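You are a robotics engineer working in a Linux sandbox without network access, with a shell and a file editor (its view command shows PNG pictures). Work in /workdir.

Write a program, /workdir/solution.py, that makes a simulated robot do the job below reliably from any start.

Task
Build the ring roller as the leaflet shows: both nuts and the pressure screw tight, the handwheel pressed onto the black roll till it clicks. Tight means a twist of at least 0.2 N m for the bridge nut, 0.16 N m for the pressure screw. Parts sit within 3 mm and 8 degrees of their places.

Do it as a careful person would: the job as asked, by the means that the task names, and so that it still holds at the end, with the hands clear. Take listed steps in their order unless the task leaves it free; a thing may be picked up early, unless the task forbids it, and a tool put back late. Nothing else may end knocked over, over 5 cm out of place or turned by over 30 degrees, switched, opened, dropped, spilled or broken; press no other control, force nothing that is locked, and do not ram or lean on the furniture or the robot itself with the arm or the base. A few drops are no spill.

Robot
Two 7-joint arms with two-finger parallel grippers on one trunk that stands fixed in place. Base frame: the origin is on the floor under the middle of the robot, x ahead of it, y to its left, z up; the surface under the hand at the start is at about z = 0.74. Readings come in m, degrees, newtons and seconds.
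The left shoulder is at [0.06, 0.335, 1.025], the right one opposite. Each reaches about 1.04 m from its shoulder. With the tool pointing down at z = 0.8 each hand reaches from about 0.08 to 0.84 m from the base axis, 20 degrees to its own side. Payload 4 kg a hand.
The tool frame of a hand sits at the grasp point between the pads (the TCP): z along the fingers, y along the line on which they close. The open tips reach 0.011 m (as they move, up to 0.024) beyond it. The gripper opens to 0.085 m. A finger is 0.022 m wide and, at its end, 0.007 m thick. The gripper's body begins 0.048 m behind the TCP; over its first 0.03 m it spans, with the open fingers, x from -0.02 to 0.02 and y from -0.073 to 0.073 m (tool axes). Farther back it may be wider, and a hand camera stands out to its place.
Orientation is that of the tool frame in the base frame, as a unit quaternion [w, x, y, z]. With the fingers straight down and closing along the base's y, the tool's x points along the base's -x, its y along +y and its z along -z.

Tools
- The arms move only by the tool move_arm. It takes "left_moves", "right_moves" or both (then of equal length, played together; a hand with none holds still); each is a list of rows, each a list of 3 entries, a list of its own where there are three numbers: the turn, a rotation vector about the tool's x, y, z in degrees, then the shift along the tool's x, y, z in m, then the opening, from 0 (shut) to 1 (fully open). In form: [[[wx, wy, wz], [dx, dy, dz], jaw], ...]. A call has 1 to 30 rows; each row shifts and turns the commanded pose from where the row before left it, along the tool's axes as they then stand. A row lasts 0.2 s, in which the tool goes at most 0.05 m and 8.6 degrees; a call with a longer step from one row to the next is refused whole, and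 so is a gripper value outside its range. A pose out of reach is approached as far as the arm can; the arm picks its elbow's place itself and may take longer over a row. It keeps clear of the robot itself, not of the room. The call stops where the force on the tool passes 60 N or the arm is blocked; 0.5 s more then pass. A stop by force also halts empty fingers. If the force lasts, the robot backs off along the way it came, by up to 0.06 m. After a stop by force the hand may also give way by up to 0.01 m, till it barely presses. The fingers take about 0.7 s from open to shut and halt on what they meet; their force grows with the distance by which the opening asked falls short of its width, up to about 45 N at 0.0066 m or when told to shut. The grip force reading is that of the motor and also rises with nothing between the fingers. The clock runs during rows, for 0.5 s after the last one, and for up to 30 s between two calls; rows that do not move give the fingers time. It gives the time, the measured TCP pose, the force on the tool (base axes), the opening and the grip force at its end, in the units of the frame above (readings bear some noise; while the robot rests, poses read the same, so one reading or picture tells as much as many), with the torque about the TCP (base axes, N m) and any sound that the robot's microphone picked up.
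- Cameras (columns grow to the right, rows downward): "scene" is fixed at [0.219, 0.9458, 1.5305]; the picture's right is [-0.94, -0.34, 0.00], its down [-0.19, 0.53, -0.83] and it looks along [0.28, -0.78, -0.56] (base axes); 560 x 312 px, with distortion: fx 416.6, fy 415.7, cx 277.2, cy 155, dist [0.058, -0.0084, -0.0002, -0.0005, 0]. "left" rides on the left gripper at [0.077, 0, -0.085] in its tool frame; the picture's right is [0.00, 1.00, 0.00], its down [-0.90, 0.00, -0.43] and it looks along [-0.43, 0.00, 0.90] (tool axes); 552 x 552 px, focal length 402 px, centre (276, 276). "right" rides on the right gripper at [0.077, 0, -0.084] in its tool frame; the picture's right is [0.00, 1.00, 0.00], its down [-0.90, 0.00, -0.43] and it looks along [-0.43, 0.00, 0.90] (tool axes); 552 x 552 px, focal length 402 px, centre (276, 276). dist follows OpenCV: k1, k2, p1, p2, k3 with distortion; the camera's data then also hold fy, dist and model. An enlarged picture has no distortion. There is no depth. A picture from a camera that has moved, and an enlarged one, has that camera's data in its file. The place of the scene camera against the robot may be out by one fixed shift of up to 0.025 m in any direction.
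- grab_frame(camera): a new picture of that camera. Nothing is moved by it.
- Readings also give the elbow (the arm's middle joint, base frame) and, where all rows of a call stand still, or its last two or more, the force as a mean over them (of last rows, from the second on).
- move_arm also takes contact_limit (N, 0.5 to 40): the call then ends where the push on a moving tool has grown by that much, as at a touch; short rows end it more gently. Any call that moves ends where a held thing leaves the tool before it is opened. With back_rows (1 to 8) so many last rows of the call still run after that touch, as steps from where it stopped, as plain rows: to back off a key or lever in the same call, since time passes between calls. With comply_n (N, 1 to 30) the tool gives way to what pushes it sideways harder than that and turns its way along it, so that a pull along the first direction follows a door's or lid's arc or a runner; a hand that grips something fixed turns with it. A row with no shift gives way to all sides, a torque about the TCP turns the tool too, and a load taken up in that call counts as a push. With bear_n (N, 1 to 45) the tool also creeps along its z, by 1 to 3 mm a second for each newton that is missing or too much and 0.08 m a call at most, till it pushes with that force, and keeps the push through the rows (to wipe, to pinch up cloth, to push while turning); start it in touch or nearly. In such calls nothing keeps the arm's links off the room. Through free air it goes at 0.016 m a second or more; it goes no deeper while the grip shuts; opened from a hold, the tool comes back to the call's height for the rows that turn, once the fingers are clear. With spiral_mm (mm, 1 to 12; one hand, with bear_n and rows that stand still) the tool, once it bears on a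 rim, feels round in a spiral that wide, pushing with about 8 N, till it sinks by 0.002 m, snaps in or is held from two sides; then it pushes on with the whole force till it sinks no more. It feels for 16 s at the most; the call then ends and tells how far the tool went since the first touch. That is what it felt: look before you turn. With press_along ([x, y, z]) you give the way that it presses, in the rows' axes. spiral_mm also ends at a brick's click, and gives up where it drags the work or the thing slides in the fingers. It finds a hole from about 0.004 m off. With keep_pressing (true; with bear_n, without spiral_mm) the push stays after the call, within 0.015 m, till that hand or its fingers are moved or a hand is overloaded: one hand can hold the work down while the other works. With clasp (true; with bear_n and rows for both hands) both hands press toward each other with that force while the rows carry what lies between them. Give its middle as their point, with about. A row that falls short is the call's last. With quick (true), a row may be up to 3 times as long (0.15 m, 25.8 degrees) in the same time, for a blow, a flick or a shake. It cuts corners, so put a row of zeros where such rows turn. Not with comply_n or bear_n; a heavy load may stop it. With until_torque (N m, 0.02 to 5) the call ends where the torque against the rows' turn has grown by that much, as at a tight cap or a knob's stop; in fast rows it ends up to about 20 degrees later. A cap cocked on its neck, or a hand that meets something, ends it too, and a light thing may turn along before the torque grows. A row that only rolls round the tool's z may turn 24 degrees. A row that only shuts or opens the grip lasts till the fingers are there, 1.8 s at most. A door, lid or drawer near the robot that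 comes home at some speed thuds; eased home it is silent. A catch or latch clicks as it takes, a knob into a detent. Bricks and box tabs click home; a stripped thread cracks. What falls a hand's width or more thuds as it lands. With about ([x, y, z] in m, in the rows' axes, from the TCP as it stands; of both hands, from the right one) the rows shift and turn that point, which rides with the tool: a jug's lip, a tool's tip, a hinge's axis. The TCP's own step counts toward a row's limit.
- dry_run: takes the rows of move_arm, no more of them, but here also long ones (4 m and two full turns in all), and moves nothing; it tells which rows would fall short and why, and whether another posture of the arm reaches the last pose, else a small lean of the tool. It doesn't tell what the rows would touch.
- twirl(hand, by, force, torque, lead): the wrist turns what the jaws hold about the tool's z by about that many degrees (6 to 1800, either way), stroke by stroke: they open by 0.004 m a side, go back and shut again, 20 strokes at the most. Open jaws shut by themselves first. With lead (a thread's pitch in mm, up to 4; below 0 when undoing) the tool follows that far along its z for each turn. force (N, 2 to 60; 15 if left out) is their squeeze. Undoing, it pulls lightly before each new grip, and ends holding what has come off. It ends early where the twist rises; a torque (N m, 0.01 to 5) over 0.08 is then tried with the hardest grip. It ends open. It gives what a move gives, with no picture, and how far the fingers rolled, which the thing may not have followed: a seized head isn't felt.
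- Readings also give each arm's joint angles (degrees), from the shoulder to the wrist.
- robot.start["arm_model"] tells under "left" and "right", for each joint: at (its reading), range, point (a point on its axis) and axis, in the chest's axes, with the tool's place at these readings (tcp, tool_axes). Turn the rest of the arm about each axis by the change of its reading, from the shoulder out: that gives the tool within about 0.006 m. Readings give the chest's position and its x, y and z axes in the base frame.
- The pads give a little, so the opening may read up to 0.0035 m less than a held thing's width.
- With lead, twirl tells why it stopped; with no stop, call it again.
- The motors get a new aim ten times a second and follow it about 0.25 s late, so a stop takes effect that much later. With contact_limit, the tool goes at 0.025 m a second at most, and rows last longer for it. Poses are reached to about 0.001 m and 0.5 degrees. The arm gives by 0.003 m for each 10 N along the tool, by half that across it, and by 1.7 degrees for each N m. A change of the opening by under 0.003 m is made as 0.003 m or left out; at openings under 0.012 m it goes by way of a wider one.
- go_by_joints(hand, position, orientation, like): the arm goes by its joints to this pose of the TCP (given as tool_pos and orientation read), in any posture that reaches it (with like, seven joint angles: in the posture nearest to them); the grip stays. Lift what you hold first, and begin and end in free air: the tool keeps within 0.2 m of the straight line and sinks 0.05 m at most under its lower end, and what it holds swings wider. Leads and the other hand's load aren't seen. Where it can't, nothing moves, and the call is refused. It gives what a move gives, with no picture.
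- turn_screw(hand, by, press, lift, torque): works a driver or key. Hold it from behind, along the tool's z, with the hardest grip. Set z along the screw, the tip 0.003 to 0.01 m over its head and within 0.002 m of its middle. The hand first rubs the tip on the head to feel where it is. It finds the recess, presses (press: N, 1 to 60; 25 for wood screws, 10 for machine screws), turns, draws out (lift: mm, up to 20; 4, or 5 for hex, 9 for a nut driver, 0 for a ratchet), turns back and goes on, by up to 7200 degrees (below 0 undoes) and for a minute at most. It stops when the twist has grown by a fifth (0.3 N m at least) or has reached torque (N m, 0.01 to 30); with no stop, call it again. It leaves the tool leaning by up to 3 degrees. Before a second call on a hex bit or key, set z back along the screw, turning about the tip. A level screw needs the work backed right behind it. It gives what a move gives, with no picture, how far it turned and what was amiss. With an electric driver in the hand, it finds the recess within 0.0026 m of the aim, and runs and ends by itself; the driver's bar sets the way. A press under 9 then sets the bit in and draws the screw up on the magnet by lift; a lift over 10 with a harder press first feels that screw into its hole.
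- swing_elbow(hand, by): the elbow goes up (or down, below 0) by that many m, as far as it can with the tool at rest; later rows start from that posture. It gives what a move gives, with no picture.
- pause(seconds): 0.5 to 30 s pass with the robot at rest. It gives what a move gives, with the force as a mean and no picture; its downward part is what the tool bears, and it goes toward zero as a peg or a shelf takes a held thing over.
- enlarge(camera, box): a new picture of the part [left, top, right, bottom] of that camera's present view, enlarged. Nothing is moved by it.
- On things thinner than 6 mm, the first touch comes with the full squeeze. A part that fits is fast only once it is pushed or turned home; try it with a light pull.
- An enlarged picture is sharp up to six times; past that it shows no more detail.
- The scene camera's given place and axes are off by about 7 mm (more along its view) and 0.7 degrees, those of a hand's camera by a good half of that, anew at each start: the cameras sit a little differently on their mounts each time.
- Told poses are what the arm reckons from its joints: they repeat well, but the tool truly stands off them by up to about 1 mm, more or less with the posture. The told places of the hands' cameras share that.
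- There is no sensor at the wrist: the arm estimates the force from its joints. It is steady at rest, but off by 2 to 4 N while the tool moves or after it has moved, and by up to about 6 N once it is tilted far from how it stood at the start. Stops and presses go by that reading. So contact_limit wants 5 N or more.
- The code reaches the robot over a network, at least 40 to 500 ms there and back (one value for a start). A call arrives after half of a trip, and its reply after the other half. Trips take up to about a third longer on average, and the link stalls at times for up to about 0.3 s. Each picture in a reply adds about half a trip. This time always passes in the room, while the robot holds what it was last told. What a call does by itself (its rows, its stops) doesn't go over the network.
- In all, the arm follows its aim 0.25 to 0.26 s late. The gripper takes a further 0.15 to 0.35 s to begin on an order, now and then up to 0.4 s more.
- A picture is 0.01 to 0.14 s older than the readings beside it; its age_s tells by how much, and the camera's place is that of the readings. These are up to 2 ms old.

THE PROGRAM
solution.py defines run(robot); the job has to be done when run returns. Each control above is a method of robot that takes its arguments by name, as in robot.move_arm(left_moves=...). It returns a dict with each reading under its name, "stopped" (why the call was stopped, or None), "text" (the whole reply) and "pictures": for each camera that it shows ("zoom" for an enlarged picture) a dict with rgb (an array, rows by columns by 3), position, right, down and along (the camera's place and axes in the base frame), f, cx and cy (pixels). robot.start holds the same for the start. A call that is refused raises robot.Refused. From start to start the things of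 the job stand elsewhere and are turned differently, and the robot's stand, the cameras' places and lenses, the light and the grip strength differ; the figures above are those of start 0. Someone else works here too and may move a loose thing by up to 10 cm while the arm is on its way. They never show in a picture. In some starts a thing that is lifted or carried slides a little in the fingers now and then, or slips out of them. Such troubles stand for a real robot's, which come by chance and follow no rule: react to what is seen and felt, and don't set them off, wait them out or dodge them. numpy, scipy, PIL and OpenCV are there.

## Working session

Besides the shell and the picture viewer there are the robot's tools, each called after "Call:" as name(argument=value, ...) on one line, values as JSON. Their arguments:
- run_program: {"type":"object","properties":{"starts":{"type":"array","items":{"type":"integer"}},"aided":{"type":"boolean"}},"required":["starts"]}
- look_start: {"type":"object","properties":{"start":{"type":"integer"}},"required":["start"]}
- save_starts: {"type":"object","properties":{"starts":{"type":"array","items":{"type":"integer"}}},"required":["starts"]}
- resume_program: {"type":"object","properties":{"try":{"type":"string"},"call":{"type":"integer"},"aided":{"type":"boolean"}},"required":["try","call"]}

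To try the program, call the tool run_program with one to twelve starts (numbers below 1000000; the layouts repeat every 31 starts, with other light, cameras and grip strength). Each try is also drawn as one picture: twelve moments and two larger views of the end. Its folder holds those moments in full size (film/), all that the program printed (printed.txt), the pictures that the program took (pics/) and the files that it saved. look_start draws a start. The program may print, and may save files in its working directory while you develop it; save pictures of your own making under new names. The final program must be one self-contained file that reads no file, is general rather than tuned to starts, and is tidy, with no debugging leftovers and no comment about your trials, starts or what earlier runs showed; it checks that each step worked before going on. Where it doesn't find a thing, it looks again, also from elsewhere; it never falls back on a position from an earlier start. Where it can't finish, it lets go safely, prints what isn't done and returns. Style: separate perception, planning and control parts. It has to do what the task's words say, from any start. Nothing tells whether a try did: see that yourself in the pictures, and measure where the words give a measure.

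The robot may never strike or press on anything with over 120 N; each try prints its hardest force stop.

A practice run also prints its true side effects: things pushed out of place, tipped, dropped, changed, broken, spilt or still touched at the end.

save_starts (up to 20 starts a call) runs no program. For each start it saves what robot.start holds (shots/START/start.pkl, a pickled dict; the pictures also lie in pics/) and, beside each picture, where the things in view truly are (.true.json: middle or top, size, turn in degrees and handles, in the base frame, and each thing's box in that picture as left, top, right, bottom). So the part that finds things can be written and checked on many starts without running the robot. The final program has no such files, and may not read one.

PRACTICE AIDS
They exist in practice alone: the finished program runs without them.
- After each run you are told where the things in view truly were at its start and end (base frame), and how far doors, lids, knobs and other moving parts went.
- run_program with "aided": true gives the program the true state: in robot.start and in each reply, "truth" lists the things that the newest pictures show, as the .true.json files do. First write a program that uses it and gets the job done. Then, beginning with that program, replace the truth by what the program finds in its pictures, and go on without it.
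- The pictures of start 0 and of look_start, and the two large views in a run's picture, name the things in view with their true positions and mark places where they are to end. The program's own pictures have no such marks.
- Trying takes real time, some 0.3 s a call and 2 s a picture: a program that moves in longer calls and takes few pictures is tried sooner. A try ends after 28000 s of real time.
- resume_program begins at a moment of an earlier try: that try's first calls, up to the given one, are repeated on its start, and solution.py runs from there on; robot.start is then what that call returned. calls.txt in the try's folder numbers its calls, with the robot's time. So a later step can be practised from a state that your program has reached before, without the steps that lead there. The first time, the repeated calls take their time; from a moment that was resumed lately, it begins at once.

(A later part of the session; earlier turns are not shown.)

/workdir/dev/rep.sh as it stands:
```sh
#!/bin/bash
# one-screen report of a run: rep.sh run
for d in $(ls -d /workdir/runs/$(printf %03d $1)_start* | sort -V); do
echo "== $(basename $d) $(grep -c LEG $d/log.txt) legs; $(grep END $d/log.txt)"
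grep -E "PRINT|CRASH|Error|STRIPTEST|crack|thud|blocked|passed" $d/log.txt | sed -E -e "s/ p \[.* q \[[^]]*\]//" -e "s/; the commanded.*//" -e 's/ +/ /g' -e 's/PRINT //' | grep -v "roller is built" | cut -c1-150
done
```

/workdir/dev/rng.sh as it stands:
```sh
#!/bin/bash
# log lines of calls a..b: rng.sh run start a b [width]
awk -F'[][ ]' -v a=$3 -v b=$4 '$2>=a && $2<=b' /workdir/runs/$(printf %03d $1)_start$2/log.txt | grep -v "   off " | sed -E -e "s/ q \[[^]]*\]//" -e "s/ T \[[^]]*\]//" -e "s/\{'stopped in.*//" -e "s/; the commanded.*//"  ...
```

```bash
cd /workdir && dev/rep.sh 22; for s in 112 113 116 117 120; do n=$(grep -m1 -n "does not click" runs/022_start$s/log.txt | sed -E 's/^[0-9]+:\[([0-9]+) .*/\1/'); echo "-- $s $n"; [ -n "$n" ] && dev/rng.sh 22 $s $((n-3)) $((n+7)) 150; done
```

```text
== 022_start110 24 legs; [406 1470s] END real 3497
[59 126s] back left block: the bearing block slipped out of the fingers
[103 243s] front left block: the right arm fell short: stopped in row 1 (left hand): the held thing left the tool
[105 250s] front left block: the bearing block slipped out of the fingers
[185 461s] front middle block: the bearing block slipped out of the fingers
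[210 524s] move_arm r 27 stopped in row 21 (right hand): the held thing left the tool
[210 524s] front middle block: the bearing block slipped out of the fingers
[267 661s] yoke: the yoke lies differently
== 022_start112 18 legs; [314 1242s] END real 3017
[274 1133s] injected flip
[274 1133s] handwheel: the handwheel lies differently
[276 1136s] injected flip
[291 1182s] handwheel: the handwheel does not click
[299 1203s] handwheel: the handwheel lies differently
== 022_start113 19 legs; [318 1113s] END real 2827
[56 114s] back left block: the bearing block is not seen where it was
[293 1073s] injected weak press
[297 1078s] handwheel: the handwheel does not click
[307 1094s] handwheel: the handwheel is not seen where it was
== 022_start114 16 legs; [306 1154s] END real 2939
[125 293s] back middle block: the bearing block slipped out of the fingers
== 022_start115 17 legs; [318 1181s] END real 2900
== 022_start116 19 legs; [309 1124s] END real 2789
[269 1027s] injected flip
[269 1027s] handwheel: the handwheel lies differently
[271 1034s] injected flip
[286 1072s] handwheel: the handwheel does not click
[294 1088s] handwheel: the handwheel lies differently
== 022_start117 19 legs; [323 1233s] END real 3070
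[307 1194s] injected weak press
[311 1200s] handwheel: the handwheel does not click
== 022_start118 16 legs; [288 1051s] END real 2644
== 022_start119 20 legs; [326 1199s] END real 3036
[88 193s] front right block: the bearing block slipped out of the fingers
[146 329s] front middle block: the left arm has no clear way
[211 485s] back nut: the bridge nut slipped out of the fingers
[311 1163s] handwheel: the left arm has no clear way
== 022_start120 21 legs; [357 1352s] END real 3225
[217 557s] back nut: the right arm fell short: stopped in row 1 (left hand): the held thing left the tool
[219 568s] back nut: the bridge nut slipped out of the fingers
[331 1284s] injected weak press
[335 1290s] handwheel: the handwheel does not click
[347 1323s] handwheel: the handwheel is not seen where it was
== 022_start121 22 legs; [344 1213s] END real 2923
[143 335s] front middle block: the bearing block slipped out of the fingers
[174 401s] front middle block: the bearing block slipped out of the fingers
[256 735s] front nut: the bridge nut slipped out of the fingers
[295 960s] pressure screw: the pressure screw slipped out of the fingers
== 022_start122 17 legs; [306 1133s] END real 2929
[79 182s] front left block: the bearing block slipped out of the fingers
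[191 438s] back nut: the bridge nut slipped out of the fingers
-- 112 291
[288 1176s] move_arm r 30 {'contact_limit': 40} p [0.3987, 0.0064, 0.827] F [-5.0, -0.5, 0.7] w 0.0576 stopped in row 20 (right hand): the force on th
[289 1178s] move_arm r 12 {'contact_limit': 40} p [0.4005, 0.0074, 0.8252] F [-1.0, -0.2, -1.0] w 0.0576 stopped in row 8 (right hand): the force on t
[290 1180s] move_arm r 7 {'contact_limit': 6} p [0.3986, 0.0065, 0.8187] F [0.0, 0.0, -0.7] w 0.0576 
[291 1182s] move_arm r 1 p [0.3734, 0.0081, 0.8272] F [-0.7, 0.9, -0.5] w 0.0576 
[291 1182s] PRINT handwheel: the handwheel does not click
[292 1189s] move_arm r 30 p [0.4056, -0.2637, 0.8389] F [0.0, 2.1, 0.0] w 0.0576 
[293 1190s] move_arm r 4 p [0.4098, -0.2754, 0.8229] F [-0.6, 1.5, 0.6] w 0.0576 
[294 1190s] locate_in_hand v294 0.72 tool-d [ 1.44 0.34 -1.8 ] [ 0.38 -4.42 1.2 ] (0.4s)
[295 1192s] move_arm r 1 p [0.4087, -0.273, 0.8131] F [-0.1, 1.5, -0.1] w 0.0576 
[296 1195s] move_arm r 7 {'contact_limit': 5} p [0.408, -0.2725, 0.7877] F [-0.2, 1.7, 1.2] w 0.0576 stopped in row 7 (right hand): the force on the t
[297 1197s] move_arm r 3 p [0.4082, -0.2731, 0.818] F [0.4, 1.6, -0.4] w 0.0747 
[297 1197s] LEG handwheel right cost 8.3 w 58 from [280.46 -27.61 29.02] z[-0.7 -0.72 -0.03] x[ 0.01 0.03 -1. ] to handwheel tilts 27 20
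[298 1203s] move_arm r 24 p [0.4452, -0.2745, 0.8514] F [1.0, 1.8, -0.4] w 0.0747 
-- 113 297
[294 1074s] move_arm r 30 {'contact_limit': 5} p [0.4511, -0.4486, 0.8321] F [-0.6, 3.2, 0.7] w 0.0575 stopped in row 4 (right hand): the force on the
[295 1076s] move_arm r 8 {'contact_limit': 6} p [0.4515, -0.4483, 0.8312] F [-0.1, 2.9, 0.9] w 0.0575 stopped in row 6 (right hand): the force on the 
[296 1077s] move_arm r 6 {'contact_limit': 6} p [0.4516, -0.4482, 0.8314] F [0.1, 2.5, 1.7] w 0.0575 stopped in row 4 (right hand): the force on the t
[297 1078s] move_arm r 1 p [0.4517, -0.4479, 0.8327] F [-0.8, 3.3, -1.0] w 0.0575 
[297 1078s] PRINT handwheel: the handwheel does not click
[298 1080s] move_arm r 4 p [0.4522, -0.4489, 0.874] F [0.5, 1.5, 0.6] w 0.0743 
[298 1080s] LEG handwheel right cost 4.8 w 58 from [ 0.25 -74.15 68.92] z[ 0. 1. -0.01] x[ 0.34 -0.01 -0.94] to handwheel tilts 22 22
[299 1086s] move_arm r 24 p [0.4447, -0.425, 0.895] F [1.7, 2.3, 0.4] w 0.0743 
[300 1086s] locate v300 0.18 handwheel moved [-0.04 0.77 -3.22] 2.7d | truth handwheel d[-0. -1.03 -1.18] tilt 90/94 (0.2s)
[301 1086s] locate_host v301 0.86 frame d [-0.09 -0.15 0.12] [-0.03 0. -0.04] (0.2s)
[301 1086s] locate_seated v301 handwheel 0.30 short 3.0 (0.2s)
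[302 1088s] move_arm r 5 p [0.4285, -0.3799, 0.8982] F [0.8, 0.9, 1.5] w 0.0853 
[303 1088s] locate_host v303 0.82 frame d [-0.59 -0.48 0.57] [ 0.02 0.08 -0.13] (0.2s)
[303 1088s] locate_seated v303 handwheel 0.27 short 4.6 (0.2s)
[304 1090s] move_arm r 2 p [0.4285, -0.3801, 0.898] F [0.9, 1.2, 1.6] w 0.0853 
-- 116 286
[283 1067s] move_arm r 30 {'contact_limit': 40} p [0.4186, -0.4869, 0.8252] F [-3.5, 3.3, 2.4] w 0.0576 stopped in row 17 (right hand): the force on t
[284 1069s] move_arm r 12 {'contact_limit': 40} p [0.4209, -0.4895, 0.8233] F [-1.3, 0.8, 0.9] w 0.0576 stopped in row 10 (right hand): the force on t
[285 1072s] move_arm r 8 {'contact_limit': 6} p [0.4192, -0.4862, 0.8175] F [0.1, 1.1, -0.4] w 0.0576 
[286 1072s] move_arm r 1 p [0.4004, -0.4701, 0.825] F [0.7, 1.6, -0.3] w 0.0576 
[286 1072s] PRINT handwheel: the handwheel does not click
[287 1075s] move_arm r 10 p [0.3658, -0.4257, 0.8236] F [-0.9, 0.7, 0.1] w 0.0576 
[288 1075s] locate_in_hand v288 0.70 tool-d [ 3.32 -0.07 -3.1 ] [-0.04 -7.22 -0.08] (0.4s)
[289 1077s] move_arm r 1 p [0.3666, -0.4318, 0.8124] F [-0.3, 1.4, 0.0] w 0.0576 
[290 1079s] move_arm r 7 {'contact_limit': 5} p [0.3658, -0.4312, 0.7876] F [0.4, 1.0, 1.7] w 0.0576 stopped in row 7 (right hand): the force on the t
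[291 1081s] move_arm r 3 p [0.366, -0.432, 0.8175] F [-0.4, 0.9, -1.3] w 0.0749 
[291 1081s] LEG handwheel right cost 9.6 w 58 from [ -10.58 -148.98 29.18] z[ 0.71 0.71 -0.03] x[ 0.42 -0.46 -0.78] to handwheel tilts 27 28
[292 1087s] move_arm r 25 p [0.387, -0.4048, 0.851] F [0.2, -0.2, -0.9] w 0.0749 
[293 1088s] swing_elbow r 0 {'by': 0.25} p [0.3872, -0.4045, 0.8509] F [0.5, -0.1, -0.8] w 0.0749 {'right hand out of reach, approached as far as the 
-- 117 311
[308 1195s] move_arm r 30 {'contact_limit': 5} p [0.6424, -0.139, 0.8317] F [-1.8, 0.6, 0.0] w 0.0575 stopped in row 4 (right hand): the force on the 
[309 1197s] move_arm r 8 {'contact_limit': 6} p [0.6424, -0.139, 0.8317] F [-1.2, 0.8, 0.0] w 0.0575 stopped in row 6 (right hand): the force on the t
[310 1199s] move_arm r 8 {'contact_limit': 6} p [0.6423, -0.1391, 0.8317] F [-0.7, 0.6, -0.4] w 0.0575 stopped in row 5 (right hand): the force on the
[311 1200s] move_arm r 1 p [0.6425, -0.1391, 0.8317] F [-2.6, 1.4, 0.0] w 0.0575 
[311 1200s] PRINT handwheel: the handwheel does not click
[312 1202s] move_arm r 4 p [0.6431, -0.1397, 0.8721] F [-0.8, 0.4, -1.0] w 0.0743 
[312 1202s] LEG handwheel left cost 5.2 w 58 from [ -0.18 -74.14 66.78] z[ 0. 1. -0.] x[ 0.34 -0. -0.94] to handwheel tilts 40 40
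[313 1206s] move_arm r 15 p [0.3721, -0.5097, 1.0497] F [-1.7, 0.9, 0.4] w 0.0743 
[314 1211s] move_arm l 18 p [0.5951, -0.1372, 0.8756] F [0.1, 0.7, 2.0] w 0.0741 
[315 1211s] locate v315 0.62 handwheel moved [-1.23 -0.66 -1.04] 1.6d | truth handwheel d[-2. -1.04 -0.87] tilt 89/91 (0.3s)
[316 1215s] move_arm l 8 {'contact_limit': 9} p [0.6389, -0.1423, 0.8244] F [0.2, 0.8, 3.0] w 0.0741 
[317 1217s] move_arm l 1 p [0.6386, -0.1421, 0.8241] F [-0.1, 1.0, 3.2] w 0.058 
[318 1219s] move_arm l 30 {'contact_limit': 16} p [0.6391, -0.1423, 0.8243] F [-1.6, 1.9, 2.2] w 0.058 stopped in row 8 (left hand): the force on the 
-- 120 335
[332 1286s] move_arm r 30 {'contact_limit': 5} p [0.4204, -0.1238, 0.8304] F [-3.2, 1.5, 0.6] w 0.0576 stopped in row 4 (right hand): the force on the
[333 1288s] move_arm r 8 {'contact_limit': 6} p [0.4205, -0.1236, 0.8295] F [-2.9, 1.8, 1.8] w 0.0576 stopped in row 6 (right hand): the force on the 
[334 1289s] move_arm r 8 {'contact_limit': 6} p [0.4205, -0.1235, 0.8295] F [-2.6, 2.3, 2.2] w 0.0576 stopped in row 5 (right hand): the force on the 
[335 1290s] move_arm r 1 p [0.4202, -0.1233, 0.8302] F [-3.8, 2.2, 0.6] w 0.0576 
[335 1290s] PRINT handwheel: the handwheel does not click
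[336 1293s] move_arm r 4 p [0.4206, -0.1227, 0.871] F [-1.9, 1.8, 1.0] w 0.0751 
[336 1293s] LEG handwheel left cost 4.3 w 58 from [ -0.61 -72.74 67.4 ] z[0. 1. 0.] x[ 0.34 0. -0.94] to handwheel tilts 20 20
[337 1300s] move_arm r 29 p [0.3723, -0.51, 1.0509] F [-1.0, 1.2, -0.3] w 0.0751 
[338 1305s] move_arm l 20 p [0.3964, -0.1226, 0.893] F [-0.2, 0.7, -0.1] w 0.0749 
[339 1305s] locate v339 0.22 handwheel moved [ 0.07 0.3 -1.87] 0.4d | truth handwheel d[ 1.54 0.44 -1.32] tilt 90/93 (0.2s)
[340 1305s] locate_host v340 0.87 frame d [-0.52 0.99 0.85] [-0.06 0.02 -0.11] (0.2s)
[340 1305s] locate_seated v340 handwheel 0.41 short 3.1 (0.2s)
[341 1312s] move_arm l 20 p [0.4042, -0.0866, 0.9923] F [0.3, 0.3, 0.0] w 0.0852 
[342 1314s] swing_elbow l 0 {'by': 0.25} p [0.4039, -0.0868, 0.9926] F [0.3, 0.1, 0.1] w 0.0852 {'left hand out of reach, approached as far as the arm
```

```bash
cd /workdir && ls dev dev/src && cat dev/build.sh && grep -n "fell short\|left the tool\|class Slip\|class Setback" dev/src/*.py
```

```text
dev:
base0.py
before_wrap.py
build.sh
cal0_left.pkl
cal0_right.pkl
cand0.pkl
cand1.pkl
cands.pkl
e1.py
e2.py
e3.py
e4.py
e5.py
e6.py
e7.py
ed.py
f0.txt
f1.txt
fake.py
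fitshape.py
fk.sh
greys.pkl
lay.py
lay2.py
lg.sh
lib.py
lib0.py
m.png
m1.png
m2.png
m3.png
main_drop.py
main_res.py
main_survey.py
main_wheel.py
main_x.py
mont.py
off.py
offs.py
recs.pkl
rep.sh
rng.sh
shapes0.py
src
src_016
src_017
src_018
src_019
src_020
src_021
t1.py
t10.py
t11.py
t12.py
t13.py
t14.py
t15.py
t16.py
t17.py
t18.py
t19.py
t2.py
t20.py
t21.py
t22.py
t23.py
t24.py
t25.py
t26.py
t27.py
t28.py
t29.py
t3.py
t30.py
t31.py
t32.py
t33.py
t34.py
t35.py
t36.py
t37.py
t4.py
t5.py
t6.py
t7.py
t8.py
t9.py
tail.py
views.py

dev/src:
00_head.py
10_models.py
20_see.py
25_find.py
30_plan.py
40_hand.py
50_job.py
#!/bin/bash
# usage: build.sh [main-file]  -> solution.py = src + dev tail + main ; no argument: final file
cd /workdir
if [ -z "$1" ]; then cat dev/src/*.py > solution.py; else cat dev/src/*.py dev/tail.py "$1" > solution.py; fi
python3 -c "compile(open('solution.py').read(),'s','exec')" && wc -l solution.py
dev/src/40_hand.py:8:class Setback(Exception):
dev/src/40_hand.py:16:class Slip(Setback):
dev/src/40_hand.py:191:                        raise Setback(f"the {hand.side} arm fell short: {reply['stopped']}")
```

```bash
cd /workdir && cat dev/src/40_hand.py
```

```text
# ======================================================================================
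# Control
# ======================================================================================


class Setback(Exception):
    """A move did not go as planned; the job looks again and tries anew."""


class DeadEnd(Setback):
    """There is no part that could be taken."""


class Slip(Setback):
    """A part has fallen out of the fingers."""

    def __init__(self, part, point):
        super().__init__(f"the {part.kind.name} slipped out of the fingers")
        self.part, self.point = part, point


class Hand:
    """One arm with its gripper and camera. readings is shared with the other hand."""

    def __init__(self, robot, side, readings):
        self.robot, self.side, self.readings = robot, side, readings
        chest = pose_of(np.transpose(readings["chest axes"]), readings["chest position"])
        self.arm = Arm(readings["arm_model"][side], chest)
        self.lens = View(readings["pictures"][side])
        self.camera = inverse(self.pose) @ self.lens.told
        self.mount, self.tint, self.calibrated = np.eye(4), np.zeros(2), False
        self.aim, self.samples = self.pose, 1
        self.opening = FULL_OPENING
        self.load, self.grip, self.grip_width = None, None, 0.0
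        self.clicked = False

    def reading(self, name):
        return np.array(self.readings[f"{self.side}_{name}"], float)

    @property
    def pose(self):
        rotation = Rotation.from_quat(np.roll(self.reading("orientation"), -1)).as_matrix()
        return pose_of(rotation, self.reading("tool_pos"))

    @property
    def width(self):
        return float(self.reading("width"))

    @property
    def joints(self):
        return np.radians(self.reading("joint angles"))

    def call(self, control, **arguments):
        try:
            reply = getattr(self.robot, control)(**arguments)
        except self.robot.Refused as refusal:
            raise Setback(f"{control} was refused: {refusal}") from refusal
        self.readings.update(reply)
        self.clicked |= any(sound in str(reply.get("heard")) for sound in ("snap", "click"))
        return reply

    def reckon(self, as_told=False):
        """Updates the pose at which the motors aim. The arm settles a little off it each time,
        so the readings are averaged for as long as the arm does as it is told."""
        near = distance(self.aim, self.pose) < 2.5 * MM and angle_apart(self.aim, self.pose) < 1.5
        self.samples = min(self.samples + 1, 6) if as_told and near else 1
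        self.aim = blend(self.aim, self.pose, 1 / self.samples)

    def follow(self, poses, openings=None, **options):
        """Moves through the poses, one a row. Gives the last reply."""
        openings = openings or [self.opening] * len(poses)
        for first in range(0, len(poses), 30):
            rows, way = [], [self.aim] + list(poses[first:first + 30])
            for last, pose, self.opening in zip(way, way[1:], openings[first:]):
                step = inverse(last) @ pose
                rows.append([np.round(np.degrees(vector_of(step)), 4).tolist(),
                             np.round(step[:3, 3], 6).tolist(),
                             float(np.clip(self.opening / FULL_OPENING, 0, 1))])
            reply = self.call("move_arm", **{f"{self.side}_moves": rows}, **options)
            self.aim = way[-1]
            if reply["stopped"]:
                near = int(np.argmin([rows_between(pose, self.pose) for pose in way]))
                self.aim = min(respaced(way[max(near - 1, 0):near + 2], 0.005),
                               key=lambda pose: rows_between(pose, self.pose))
            self.reckon("bear_n" not in options and "measured" not in str(reply["stopped"]))
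            if self.load and self.width < 4 * MM:
                part, self.load = self.load, None
                raise Slip(part, self.pose[:3, 3])
            if reply["stopped"]:
                break
        return reply

    def go(self, *goals, step=0.04, **options):
        """Moves straight from goal to goal."""
        way = [self.aim] + [self.within_reach(goal) for goal in goals]
        poses = [pose for ends in zip(way, way[1:]) for pose in straight(*ends, step)]
        return self.follow(poses, **options)

    def feel(self, *goals, step, force):
        """Moves from goal to goal till the tool meets something. Gives whether it did.
        The force reading may jump as the arm sets off, so a stop right there is tried again."""
        start, stopped = self.pose, self.go(*goals, step=step, contact_limit=force)["stopped"]
        if stopped and distance(start, self.pose) < distance(start, goals[-1]) / 3:
            stopped = self.go(*goals, step=step, contact_limit=force)["stopped"]
        return bool(stopped)

    def within_reach(self, tool):
        return self.arm.within_reach(tool, self.grip[:3, 3] if self.load else 0.02 * Z)

    def raise_elbow(self, always):
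        """Swings the elbow back up if it has drifted to one side."""
        upright = self.arm.skeleton(self.arm.posture(self.pose))
        drift = np.linalg.norm(upright - self.arm.skeleton(self.joints), axis=1).max()
        if always and drift > 0.02 or drift > 0.09 and np.isfinite(self.arm.strain(self.pose)):
            self.call("swing_elbow", hand=self.side, by=0.25)
            self.reckon()

    def set_opening(self, opening):
        self.follow([self.aim], [opening])
        self.reckon()

    def twirl(self, degrees, torque):
        """Turns what is between the fingers down its thread. Gives whether it came tight."""
        reply = self.call("twirl", hand=self.side, by=degrees, force=20, torque=torque,
                          lead=THREAD_PITCH / MM)
        self.reckon()
        self.opening = self.width
        return "rose to the torque" in str(reply["stopped"])

    def view(self, around=None):
        """A picture; enlarged to show the points around, if there are any."""
        if around is None:
            view = View(self.call("grab_frame", camera=self.side)["pictures"][self.side])
        else:
            self.lens.camera = self.pose @ self.camera @ self.mount
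            pixels, size = self.lens.project(around), int(self.lens.size.min())
            side = int(np.clip(np.ptp(pixels, axis=0).max(), size / 6, size))
            corner = np.clip((pixels.min(0) + pixels.max(0) - side) / 2, 0, size - side).astype(int)
            window = [*corner.tolist(), *(corner + side).tolist()]
            view = View(self.call("enlarge", camera=self.side, box=window)["pictures"]["zoom"])
        return self.prepare(view)

    def prepare(self, view):
        """Tells a view of this camera how the camera sits, and that the hand is in its way."""
        view.camera, view.tint = view.told @ self.mount, self.tint
        view.blockers = [(fingers(int(round(min(self.width, FULL_OPENING) / MM))), self.pose),
                         (PALM, self.pose)]
        return view


class Mover:
    """Moves the hands over the bench, one at a time, clear of everything on it."""

    def __init__(self, hands, bench):
        self.hands, self.bench, self.active = hands, bench, None

    def other(self, hand):
        return self.hands[hand is self.hands[0]]

    def travel(self, hand, goal, opening=None):
        other, lane = self.other(hand), lane_of(hand.arm, hand.joints, goal)
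        if cdist(other.arm.skeleton(other.joints), lane).min() < 0.25:
            self._reach(other, resting_places(other.arm, lane, self.bench))
        if not self._reach(hand, [goal], opening):
            hand.arm.dislikes.append(goal)
            raise Setback(f"the {hand.side} arm has no clear way")
        self.active = hand

    def park(self, hand):
        """Takes a hand well away from the frame."""
        self._reach(hand, resting_places(hand.arm, self.bench.origin[None, :3, 3], self.bench))

    def _reach(self, hand, goals, opening=None):
        """Goes to the first of the goals to which there is a way."""
        opening = hand.opening if opening is None else opening
        terrain, other = Terrain(self.bench, [hand.load]), self.other(hand)
        points = [whole_hand(max(opening, hand.width))]
        if hand.load:
            points.append(apply(hand.grip, skin(hand.load.kind.shape, 7 * MM)))
        for attempt in range(2):
            hand.raise_elbow(always=attempt > 0)
            for goal in map(hand.within_reach, goals):
                path = plan_path(hand.arm, hand.joints, hand.aim, goal, np.vstack(points), terrain,
                                 other.arm.skeleton(other.joints))
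                if path:
                    openings = [hand.opening] * (len(path) // 3) + [opening] * len(path)
                    reply = hand.follow(path, openings[:len(path)])
                    if reply["stopped"] or distance(hand.pose, goal) > 0.02:
                        raise Setback(f"the {hand.side} arm fell short: {reply['stopped']}")
                    hand.raise_elbow(always=False)
                    return True
        return False


class Scout:
    """Looks for things with the hands' cameras, and keeps the bench up to date."""

    def __init__(self, mover):
        self.mover, self.hands, self.bench = mover, mover.hands, mover.bench
        self.lead = self.bench.origin[:3, 3]

    def aim(self, target, ranges, towards=-Z, hands=None, unlike=()):
        """Brings a camera to bear on a target, with the hand turned unlike the given poses.
        Gives the hand, or None if none gets there."""
        for _ in range(8):
            terrain, options = Terrain(self.bench), []
            for hand in hands or [hand for hand in self.hands if hand.calibrated]:
                tools, costs = viewpoints(hand.arm, hand.pose, target, ranges,
                                          self.bench.origin[:3, :3] @ towards, terrain)
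                for pose in unlike:
                    costs += 12 * np.exp(np.sum(tools[:, :3, :3] * pose[:3, :3], (1, 2)) - 3)
                    costs += 3 * np.exp(8 * (tools[:, :3, 2] @ pose[:3, 2] - 1))
                if len(costs):
                    options.append((costs.min() + 2 * (hand is not self.mover.active), hand,
                                    tools[costs.argmin()]))
            if not options:
                break
            _, hand, tool = min(options, key=lambda option: option[0])
            try:
                self.mover.travel(hand, tool, FULL_OPENING)
                return hand
            except Setback:
                hand.arm.dislikes.append(tool)
        return None

    def get_ready(self):
        """Calibrates the cameras and finds the leaflet. Gives the hands that can be used."""
        nearest_first = sorted(self.hands,
                               key=lambda hand: np.linalg.norm(hand.arm.shoulder - self.lead))
        for hand in nearest_first * 2:
            self.calibrate(hand)
        self.find_leaflet()
        return [hand for hand in self.hands if hand.calibrated]

    def calibrate(self, hand):
        """Finds how a hand's camera sits, from views of the frame. The first hand to do so
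        also fixes the frame's place."""
        bench, sightings, poses = self.bench, [], []
        first, level = not self.mover.other(hand).calibrated, TABLE_HEIGHT - TABLE_LEVEL
        while not hand.calibrated and len(sightings) < 4 and len(poses) < 8:
            middle = apply(bench.origin, (0, 0, 0.04))
            if not self.aim(middle, (0.3, 0.37, 0.45), (0, 0.4, -1), [hand], poses):
                break
            poses.append(hand.pose)
            view = hand.view(apply(bench.origin, FRAME.shape.corners * 1.3) if sightings else None)
            if not sightings:
                hand.tint = view.tint = board_tint(view, bench.origin)
            seen, score = sight_frame(view, bench)
            if score > FAIR:
                sightings.append((view, seen))
                if first:
                    guess = righted(seen, seen[:3, 2], seen[:3, 3])
                    guess[2, 3] = level
                    hand.mount, bench.origin = calibrate(sightings, guess, 0.02)
                else:
                    hand.mount, _ = calibrate(sightings, bench.origin, MM)
        hand.calibrated |= len(sightings) >= 2 + first

    def find_leaflet(self):
        behind = apply(self.bench.origin, (0, 0.17, 0.02))
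        for aside in (0, 0.5, -0.5):
            hand = self.aim(behind, (0.45, 0.55), (aside, 1, -1.2))
            if hand:
                pose, score = find_leaflet(hand.view(), self.bench)
                if score > LIKELY:
                    self.bench.leaflet = pose
                    return

    def lose(self, part, point):
        """Forgets a part; the search for it is to begin at the point."""
        self.bench.parts.remove(part)
        self.lead = self.bench.floor(point)

    def search(self):
        """Looks over the bench, outward from the lead, till every part is accounted for."""
        bench = self.bench
        grid = itertools.product(*(np.arange(low + 0.015, high, 0.03) for low, high in WORK_SPAN.T))
        cells = np.array([bench.floor(apply(bench.origin, (x, y, 0))) + 0.012 * Z for x, y in grid])
        cells = cells[LEAFLET.gap(apply(inverse(bench.leaflet), cells)) > 0.005]
        for towards in ((0, 0.1, -1), (0.6, 0.5, -1), (-0.6, 0.3, -1), (0, -0.5, -1)):
            unseen, last, riddles = cells, self.lead, []
            while bench.missing() and len(unseen):
                crowd = (cdist(unseen, unseen) < 0.14).sum(1) / 60 * (len(unseen) < len(cells))
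                last = unseen[np.argmax(crowd - np.linalg.norm(unseen - last, axis=1)
                                        - np.linalg.norm(unseen - self.lead, axis=1))]
                unseen = unseen[np.linalg.norm(unseen - last, axis=1) > 0.07]
                hand = self.aim(last, (0.36, 0.3, 0.45), towards)
                if hand:
                    view = hand.view()
                    riddles += self.take_stock(hand, view)
                    unseen = unseen[~in_free_view(view, unseen)]
            riddles.sort(key=lambda riddle: np.linalg.norm(riddle[1] - self.lead))
            for colour, point in riddles[:6]:
                if any(kind.colour == colour for kind in bench.missing()):
                    self.look_at(point, np.array(towards) * (-1, 1, 1) + (0.4, 0.2, 0))

    def look_at(self, point, towards=(0, 0.1, -1)):
        """Takes stock of what lies round a point."""
        hand = self.aim(point, (0.25, 0.32), towards)
        if hand:
            self.take_stock(hand, hand.view())

    def take_stock(self, hand, view):
        """Forgets the loose parts that are gone from a view, and notes those new in it.
        Gives the patches that remain unexplained, as (colour, point)."""
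        bench, riddles = self.bench, []
        bench.parts = [part for part in bench.parts
                       if part.seat or part.caught or not is_gone(view, bench, part)]
        for colour, point, radius in strange_patches(view, bench):
            wanted = colour != "grey" or any(kind.colour == colour for kind in bench.missing())
            if wanted and in_free_view(view, point[None])[0]:
                close = hand.view(point + (radius + 0.014) * np.vstack([np.eye(3), -np.eye(3)]))
                if not self.identify(close, colour, point, radius):
                    riddles.append((colour, point))
        return riddles

    def identify(self, view, colour, point, radius):
        """Notes the parts that make up a patch of colour. Gives whether they explain it."""
        bench = self.bench
        kinds = [kind for kind in LOOSE_KINDS
                 if kind.colour == colour and (kind in bench.missing() or bench.loose(kind))]
        for _ in range(3 * bool(kinds)):
            match = recognise(view, bench, kinds, footings(view, bench, point), radius)
            kind, pose = match.kind, match.pose
            if match.merit < (LIKELY if kind in bench.missing() else SURE):
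                break
            if kind not in bench.missing():
                nearest = min(bench.loose(kind), key=lambda part: distance(part.pose, pose))
                bench.parts.remove(nearest)
            bench.parts.append(Part(kind, pose))
            rest = [patch for patch in strange_patches(view, bench, [colour])
                    if np.linalg.norm(patch[1] - point) < radius]
            if not rest:
                return True
            _, point, radius = rest[0]
        return False


def find_bench(robot, hands):
    """Finds the frame roughly, bringing the hands closer together if no camera shows it."""
    level = TABLE_HEIGHT - TABLE_LEVEL
    views = [View(robot.start["pictures"]["scene"])]
    views += [hand.prepare(View(robot.start["pictures"][hand.side])) for hand in hands]
    for attempt in range(6):
        found = [find_frame(view, level) for view in views]
        contrast, pose = max(found[1:] if max(found[1][0], found[2][0]) > SURE else found,
                             key=lambda result: result[0])
        if contrast > SURE:
            return Bench(pose)
        hand, other = hands[attempt % 2], hands[1 - attempt % 2]
        towards = (other.pose[:3, 3] - hand.pose[:3, 3]) * (1, 1, 0)
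        step = unit(towards) * np.clip(np.linalg.norm(towards) - 0.35, 0, 0.16)
        hand.go(moved(hand.aim, step + 0.04 * Z))
        views = [View(hand.call("grab_frame", camera="scene")["pictures"]["scene"])]
        views += [each.view() for each in hands]
    raise Setback("the frame is nowhere to be seen")
```

```bash
cd /workdir && cat dev/src/50_job.py
```

```text
SEATED, TWIST_RESERVE = 2.2 * MM, 1.75
PRESS_STROKE = 38 * MM  # the arm gives by most of this
PRESSES = ((16, 1.4 * MM), (24, 1.4 * MM), (32, 1.4 * MM), (40, 1.4 * MM), (40, 4 * MM))  # N, row


class Fitter:
    """Picks parts up and puts them in their places."""

    def __init__(self, scout):
        self.scout, self.mover, self.bench = scout, scout.mover, scout.bench
        self.hands, self.unfound = scout.get_ready(), 0
        if not self.hands:
            raise Setback("neither camera gets a good look at the frame")

    def take(self, hand, part, leg):
        """Looks at the part from close by, and grips it if it still lies as planned."""
        planned, terrain = part.pose, Terrain(self.bench, [part])
        opening, above = terrain.opening_for(leg.tool, leg.width), leg.tool @ shift(z=-LOOK_BACK)
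        self.mover.travel(hand, above, max(opening, 0.05))
        merit, pose = locate(hand.view(surroundings(part, 0.012)), self.bench, part)
        if merit < LIKELY:
            hand.arm.dislikes.append(leg.tool)
            if part.caught:
                self.gauge(hand, part, leg.goal.seat, leg.goal.seat.depth)
            else:
                self.scout.lose(part, planned[:3, 3])
            raise Setback(f"the {part.kind.name} is not seen where it was")
        part.pose = pose
        tool = pose @ inverse(planned) @ leg.tool
        if distance(tool, leg.tool) > 6 * MM or angle_apart(tool, leg.tool) > 7:
            raise Setback(f"the {part.kind.name} lies differently")
        tool = moved(tool, Z * next((rise for rise in np.arange(0, 2.1, 0.5) * MM
                                     if terrain.fits_hand(moved(tool, rise * Z), leg.width)[0]), 0))
        hand.opening = opening
        hand.feel(tool @ shift(z=0.01 - LOOK_BACK), tool, step=0.01, force=9)
        if distance(hand.pose, hand.within_reach(tool)) < 3 * MM:
            hand.set_opening(0.0)
            if -4 * MM < hand.width - leg.width < 3 * MM:
                grip, aimed = inverse(hand.pose) @ part.pose, inverse(tool) @ part.pose
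                hand.load, hand.grip_width = part, hand.width
                hand.grip = moved(aimed, (grip - aimed)[:3, 3] * (1, 0, 1))
                return
            hand.set_opening(opening)
        hand.go(above)
        hand.arm.dislikes.append(tool)
        self.scout.look_at(pose[:3, 3])
        raise Setback(f"the fingers did not shut on the {part.kind.name} as planned")

    def sight(self, hand, around=np.zeros((0, 3))):
        """Measures how the load sits in the fingers, in a view that also shows the points
        around. Gives the view, or None if the load can't be made out."""
        part = hand.load
        part.pose = hand.pose @ hand.grip
        view = hand.view(np.vstack([around, surroundings(part, 0.008)]))
        score, pose = locate_in_hand(view, part, hand.pose)
        if score < LIKELY:
            return None
        part.pose, hand.grip = pose, inverse(hand.pose) @ pose
        return view

    def put_down(self, hand, target):
        """Sets the load down on the board or in a cradle."""
        self.mover.travel(hand, moved(target, 0.035 * Z) @ inverse(hand.grip))
        self.sight(hand)
        part, tool = hand.load, target @ inverse(hand.grip)
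        hand.go(moved(tool, 0.025 * Z))
        hand.feel(moved(tool, -1.5 * MM * Z), step=0.004, force=5)
        self.let_go(hand, 0.03)
        part.pose = target

    def let_go(self, hand, rise):
        part, hand.load = hand.load, None
        part.pose = hand.pose @ hand.grip
        hand.opening = Terrain(self.bench, [part]).opening_for(hand.pose, hand.grip_width + MM)
        hand.go(hand.aim, moved(hand.aim, rise * Z), step=0.02)

    def line_up(self, hand, seat, place):
        """Brings the load just before its seat, going by pictures that show both.
        Gives the load's pose for when it is home."""
        part, host, way = hand.load, self.bench.host(seat), self.way(seat)
        mouth = (host @ place)[:3, 3] - way * seat.depth + MM * box((-35, 35), (-35, 35), [0])
        for _ in range(3):
            grip, view = hand.grip, self.sight(hand, mouth)
            if view is None:
                raise Setback(f"the {part.kind.name} can't be made out in the fingers")
            target = locate_host(view, self.bench, seat) @ place
            slid = distance(grip, hand.grip) > 3 * MM or angle_apart(grip, hand.grip) > 4
            if slid and not suits(part, hand.grip, hand.grip_width, host @ place, self.bench,
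                                  hand.arm, seat):
                raise Setback(f"the {part.kind.name} has slid too far in the fingers")
            short = seat.depth + (10 if slid else 5) * MM
            hand.go(moved(target, -way * short) @ inverse(hand.grip))
            if not slid:
                break
        return target

    def insert(self, hand, seat, target):
        """Brings the load into its seat, or onto its thread or shaft."""
        place, way = inverse(self.bench.host(seat)) @ target, self.way(seat)
        enough = seat.depth - 3.5 * MM if seat.fastens else 2.5 * MM
        self.mover.travel(hand, moved(target, -way * (seat.depth + 0.014)) @ inverse(hand.grip))
        for attempt in range(4):
            tool = self.line_up(hand, seat, place) @ inverse(hand.grip)
            hand.go(moved(tool, way * MM), step=0.002, contact_limit=7)
            if attempt and (tool - hand.pose)[:3, 3] @ way > enough:
                hand.follow([hand.aim] * 2, bear_n=10, spiral_mm=3,
                            press_along=(way @ hand.aim[:3, :3]).tolist())
            short = (tool - hand.pose)[:3, 3] @ way
            if short < enough:
                hand.load.caught = seat.fastens
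                return
            hand.go(moved(hand.aim, -way * (seat.depth + 0.012 - short)), step=0.015)
        hand.arm.dislikes.append(tool)
        raise Setback(f"the {hand.load.kind.name} does not go in")

    def press_home(self, hand, seat):
        """Presses the load onto its shaft, harder each time, till it clicks. If it doesn't, it
        is left there only if the shaft is felt to bear it."""
        for force, step in PRESSES:
            start = hand.aim
            push = straight(start, moved(start, PRESS_STROKE * self.way(seat)), step)
            hand.follow(push + [start] * 2, contact_limit=force)
            if hand.clicked:
                return
        hand.arm.dislikes.append(start)
        hand.load.caught = hand.feel(moved(start, -0.008 * Z), step=0.001, force=6)
        hand.go(start if hand.load.caught else moved(start, -1.5 * seat.depth * self.way(seat)))
        raise Setback(f"the {hand.load.kind.name} does not click")

    def carry(self, part, leg):
        hand, seat = self.hands[leg.arm], leg.goal.seat
        target = leg.end @ inverse(leg.tool) @ part.pose
        self.take(hand, part, leg)
        hand.clicked = False
        if not part.caught:
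            hand.go(moved(hand.aim, 0.025 * Z), step=0.015)
            if seat is None:
                self.put_down(hand, target)
                return
            self.insert(hand, seat, target)
        if seat.pressed:
            self.press_home(hand, seat)
        self.let_go(hand, seat.depth + 0.02)
        if not seat.twist:
            self.confirm(hand, part, seat)

    def push_free(self, part):
        """Pushes a part out of a spot where the fingers can't get round it, if they can do that."""
        push = best_push(part, self.bench, [hand.arm for hand in self.hands])
        if push:
            hand, start, stroke = self.hands[push[0]], *push[1:]
            self.mover.travel(hand, moved(start, 0.03 * Z), opening=0.0)
            hand.go(start, moved(start, stroke), step=0.004, contact_limit=8)
            hand.go(moved(hand.aim, 0.03 * Z - 3 * MM * unit(stroke)), step=0.01)

    def screw_home(self, part, seat):
        """Runs a part that stands on its thread down, and tightens it."""
        hand = min(self.hands, key=lambda hand: twirling_cost(part, hand.arm))
        opening = part.kind.grips[0][1] * MM + 2 * FINGER_GAPS[0]
        self.mover.travel(hand, twirling_pose(part, hand.arm, 0.035), opening)
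        for _ in range(4):
            if not self.gauge(hand, part, seat, seat.depth) < seat.depth:
                raise Setback(f"the {part.kind.name} is not on its thread")
            self.mover.travel(hand, twirling_pose(part, hand.arm, 0.03), opening)
            if hand.feel(twirling_pose(part, hand.arm), step=0.005, force=9):
                hand.go(moved(hand.aim, 0.02 * Z))
                raise Setback(f"the fingers don't get round the {part.kind.name}")
            tight = hand.twirl(1260, TWIST_RESERVE * seat.twist)
            hand.go(moved(hand.aim, 0.035 * Z))
            if tight:
                self.confirm(hand, part, seat)
                return
        raise Setback(f"the {part.kind.name} does not come tight")

    def way(self, seat):
        return self.bench.origin[:3, :3] @ seat.way

    def gauge(self, hand, part, seat, hoped):
        """Measures how far short of its seat a part stands, from further sides too unless it
        plainly is less than hoped. A part that is not there is given up as lost."""
        host, looks = self.bench.host(seat), [(0.0, np.inf, None)]
        part.pose = nearest_alike(part.kind, host @ seat.place, part.pose)
        for towards in (None, (0.3, 1, -1.3), (1, 0.3, -1.3), (-1, 0.3, -1.3)):
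            if towards:
                self.scout.aim(part.middle, (0.2, 0.27), towards, [hand])
            view = hand.view(surroundings(part, 0.025))
            home = locate_host(view, self.bench, seat) @ inverse(host) @ part.pose
            merit, short = locate_seated(view, self.bench, part, seat, home)
            plain = merit > FAIR and short < hoped
            looks.append((merit + 0.15 * plain, short, home))
            if plain:
                break
        merit, short, home = max(looks, key=lambda look: look[0])
        if merit < LIKELY:
            self.scout.lose(part, part.pose[:3, 3])
            return np.inf
        part.pose = moved(home, -short * self.way(seat))
        return short

    def confirm(self, hand, part, seat):
        if self.gauge(hand, part, seat, SEATED) > SEATED:
            raise Setback(f"the {part.kind.name} does not sit right")
        part.pose = nearest_alike(part.kind, self.bench.host(seat) @ seat.place, part.pose)
        part.seat, part.caught = seat, False

    def free_hands(self):
        """Lets go of whatever is still held, where that does no harm."""
        for hand in self.hands:
            if hand.load and hand.load.caught:
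                self.let_go(hand, 0.04)
            elif hand.load:
                hand.load.pose = hand.pose @ hand.grip
                place = place_to_let_go(hand.load, hand.pose, hand.grip_width, self.bench, hand.arm)
                self.put_down(hand, place)

    def look_for(self, kind):
        """Searches the bench if no part of the kind is known, or if any part has gone missing."""
        if len(self.bench.missing()) > self.unfound or not self.bench.loose(kind):
            self.scout.search()
        self.unfound = len(self.bench.missing())

    def choose(self, seat):
        """The part that is easiest to get into the seat, and its first carry."""
        bench, arms = self.bench, [hand.arm for hand in self.hands]
        parts = [bench.caught(seat)] if bench.caught(seat) else (
            bench.strays(seat.kind) or bench.loose(seat.kind))
        legs = [(part, first_leg(part, seat, bench, arms)) for part in parts]
        legs = [(part, leg) for part, leg in legs if leg]
        if not legs:
            for part in parts:
                if not part.caught:
                    self.push_free(part)
                    self.scout.lose(part, part.pose[:3, 3])
            raise DeadEnd(f"no {seat.kind.name} is in sight and in reach")
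        return min(legs, key=lambda option: option[1].cost)

    def fill(self, seat):
        """Gets a part into the seat, by as many carries as it takes. Gives whether it did."""
        patience = 20
        for hand in self.hands:
            hand.arm.dislikes.clear()
        while patience > 0:
            patience -= 1
            try:
                self.free_hands()
                self.look_for(seat.kind)
                if seat.twist and self.bench.caught(seat):
                    self.screw_home(self.bench.caught(seat), seat)
                else:
                    self.carry(*self.choose(seat))
                if any(part.seat is seat for part in self.bench.parts):
                    return True
            except Setback as setback:
                print(f"{seat.name}: {setback}")
                if isinstance(setback, Slip):
                    self.scout.lose(setback.part, setback.point)
                patience -= 4 * isinstance(setback, DeadEnd)
        return False

    def finish(self):
        """Leaves the hands empty and clear of the bench."""
        for hand in self.mover.hands * 3:
            try:
                self.free_hands()
                low = lowest(PALM, hand.pose) < TABLE_HEIGHT + 0.3
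                if low or distance(hand.pose, self.bench.origin) < 0.35:
                    self.mover.park(hand)
            except Setback as setback:
                print(f"clearing the hands: {setback}")


def run(robot):
    readings = dict(robot.start)
    hands = [Hand(robot, side, readings) for side in ("left", "right")]
    undone = list(LEAFLET_STEPS)
    try:
        fitter = Fitter(Scout(Mover(hands, find_bench(robot, hands))))
    except Setback as setback:
        print(f"Nothing is done: {setback}.")
        return
    while undone and fitter.fill(undone[0]):
        undone.pop(0)
    fitter.finish()
    if undone:
        print(f"Not done: {', '.join(seat.name for seat in undone)}.")
    else:
        print("The ring roller is built.")
```

```bash
cd /workdir && ls -d */ && ls tries 2>/dev/null | tail -15; dev/rng.sh 022 110 95 108 260
```

```text
dev/
pics/
runs/
shots/
start0/awk: fatal: cannot open file `/workdir/runs/018_start110/log.txt' for reading: No such file or directory
```

```bash
cd /workdir && ls runs | tail -30; cat dev/rng.sh; ls runs/022_start110; grep -n "^\[9[6-9]\]\|^\[10[0-7]\]" runs/022_start110/log.txt | cut -c1-330
```

```text
020_start53
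020_start60
020_start72
020_start74
020_start82
020_start87
021_start100
021_start101
021_start102
021_start103
021_start104
021_start105
021_start106
021_start107
021_start108
021_start109
021_start110
021_start111
022_start110
022_start112
022_start113
022_start114
022_start115
022_start116
022_start117
022_start118
022_start119
022_start120
022_start121
022_start122
#!/bin/bash
# log lines of calls a..b: rng.sh run start a b [width]
awk -F'[][ ]' -v a=$3 -v b=$4 '$2>=a && $2<=b' /workdir/runs/$(printf %03d $1)_start$2/log.txt | grep -v "   off " | sed -E -e "s/ q \[[^]]*\]//" -e "s/ T \[[^]]*\]//" -e "s/\{'stopped in.*//" -e "s/; the commanded.*//" -e 's/ +/ /g' | cut -c1-${5:-200}
calls.txt
ck_back_left_block.pkl
ck_back_middle_block.pkl
ck_back_nut.pkl
ck_back_right_block.pkl
ck_bridge_plate.pkl
ck_drive_roll.pkl
ck_front_left_block.pkl
ck_front_middle_block.pkl
ck_front_nut.pkl
ck_front_right_block.pkl
ck_handwheel.pkl
ck_left_idler.pkl
ck_pressure_screw.pkl
ck_right_idler.pkl
ck_survey.pkl
ck_yoke.pkl
film
film.png
log.txt
pics
printed.txt
solution.py
v0002.pkl
v0005.pkl
v0007.pkl
v0010.pkl
v0013.pkl
v0015.pkl
v0018.pkl
v0022.pkl
v0024.pkl
v0026.pkl
v0027.pkl
v0028.pkl
v0030.pkl
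v0031.pkl
v0032.pkl
v0033.pkl
v0034.pkl
v0035.pkl
v0036.pkl
v0037.pkl
v0038.pkl
v0040.pkl
v0042.pkl
v0044.pkl
v0045.pkl
v0046.pkl
v0047.pkl
v0048.pkl
v0050.pkl
v0052.pkl
v0053.pkl
v0055.pkl
v0061.pkl
v0062.pkl
v0064.pkl
v0069.pkl
v0073.pkl
v0076.pkl
v0081.pkl
v0083.pkl
v0087.pkl
v0092.pkl
v0097.pkl
v0099.pkl
v0107.pkl
v0108.pkl
v0109.pkl
v0111.pkl
v0116.pkl
v0120.pkl
v0122.pkl
v0127.pkl
v0131.pkl
v0134.pkl
v0139.pkl
v0143.pkl
v0145.pkl
v0150.pkl
v0154.pkl
v0157.pkl
v0162.pkl
v0167.pkl
v0173.pkl
v0177.pkl
v0180.pkl
v0188.pkl
v0189.pkl
v0190.pkl
v0191.pkl
v0194.pkl
v0200.pkl
v0206.pkl
v0213.pkl
v0214.pkl
v0216.pkl
v0218.pkl
v0220.pkl
v0222.pkl
v0224.pkl
v0226.pkl
v0228.pkl
v0229.pkl
v0231.pkl
v0238.pkl
v0244.pkl
v0249.pkl
v0253.pkl
v0255.pkl
v0260.pkl
v0264.pkl
v0267.pkl
v0269.pkl
v0274.pkl
v0278.pkl
v0280.pkl
v0286.pkl
v0290.pkl
v0292.pkl
v0297.pkl
v0301.pkl
v0306.pkl
v0311.pkl
v0316.pkl
v0321.pkl
v0323.pkl
v0328.pkl
v0334.pkl
v0339.pkl
v0345.pkl
v0351.pkl
v0353.pkl
v0358.pkl
v0364.pkl
v0369.pkl
v0375.pkl
v0380.pkl
v0385.pkl
v0390.pkl
v0392.pkl
v0397.pkl
v0405.pkl
```

```bash
cd /workdir && dev/rng.sh 22 110 97 110 300; cat runs/022_start110/printed.txt | head -40 | cut -c1-200
```

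```text
[97 229s] locate_host v97 0.80 frame d [-0.52 0.22 1.71] [-0.12 0.1 0.06] (0.2s)
[97 229s] locate_seated v97 bearing block 0.82 short 1.4 (0.3s)
[97 229s] CHECKPOINT back right block calls 97 real 604
[97 229s] fill back right block True (277.4s)
[97 229s] LEG bearing block left cost 3.8 w 19 from [-242.45 -0.93 0. ] z[-0. -0. 1.] x[-0.81 -0.59 -0. ] to front left block tilts 0 0
[98 235s] move_arm l 15 p [0.67, 0.2312, 0.8471] F [-1.6, 1.3, 0.2] w 0.0504 
[99 235s] recognise v99 0.87 bearing block [-243.44 -0.58 0. ] z[-0. 0. 1.] x[-0.81 -0.59 -0. ] | truth bearing block d[0.35 0.15 0.2 ] tilt 0/0 (0.5s)
[99 235s] locate v99 0.87 bearing block moved [ 0.32 0.99 -0. ] 0.0d | truth bearing block d[0.35 0.15 0.2 ] tilt 0/0 (0.7s)
[100 240s] move_arm l 9 {'contact_limit': 9} p [0.6697, 0.2322, 0.7764] F [-1.3, 1.2, 1.7] w 0.0353 
[101 241s] move_arm l 1 p [0.6697, 0.2321, 0.7768] F [-1.2, 1.1, 1.9] w 0.0189 
[102 242s] move_arm l 2 p [0.6701, 0.232, 0.8028] F [-1.6, -0.6, -2.9] w 0.0192 
[103 243s] move_arm r 17 p [0.7111, -0.0623, 0.8537] F [0.5, 0.2, -0.1] w 0.0364 stopped in row 1 (left hand): the held thing left the tool
[103 243s] PRINT front left block: the right arm fell short: stopped in row 1 (left hand): the held thing left the tool
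[104 247s] move_arm r 16 p [0.4141, -0.3919, 1.0502] F [1.4, 0.6, 1.2] w 0.0364 
[105 250s] move_arm l 11 p [0.5685, -0.0148, 0.8121] F [-1.8, -1.0, -0.1] w 0.0 
[105 250s] PRINT front left block: the bearing block slipped out of the fingers
[106 254s] move_arm l 8 p [0.5291, 0.0668, 1.0149] F [-1.7, -0.1, -1.4] w 0.0847 
[108 254s] recognise v108 0.85 bearing block [-244.29 -0.01 0. ] z[ 0. -0. 1.] x[-0.8 -0.6 -0. ] | truth bearing block d[0.89 0.03 0.2 ] tilt 0/0 (0.4s)
[109 254s] recognise v109 0.40 yoke [ -62.83 -184.93 -0. ] z[ 0. -0. 1.] x[ 0.83 -0.55 -0. ] | truth pressure yoke d[ 0.69 -0.08 4.2 ] tilt 0/9 (2.4s)
[109 254s] LEG bearing block left cost 3.8 w 19 from [-244.29 -0.01 0. ] z[ 0. -0. 1.] x[-0.8 -0.6 -0. ] to front left block tilts 0 0
[110 262s] move_arm l 9 p [0.6717, 0.233, 0.8473] F [-0.5, -1.3, 1.9] w 0.05 
```

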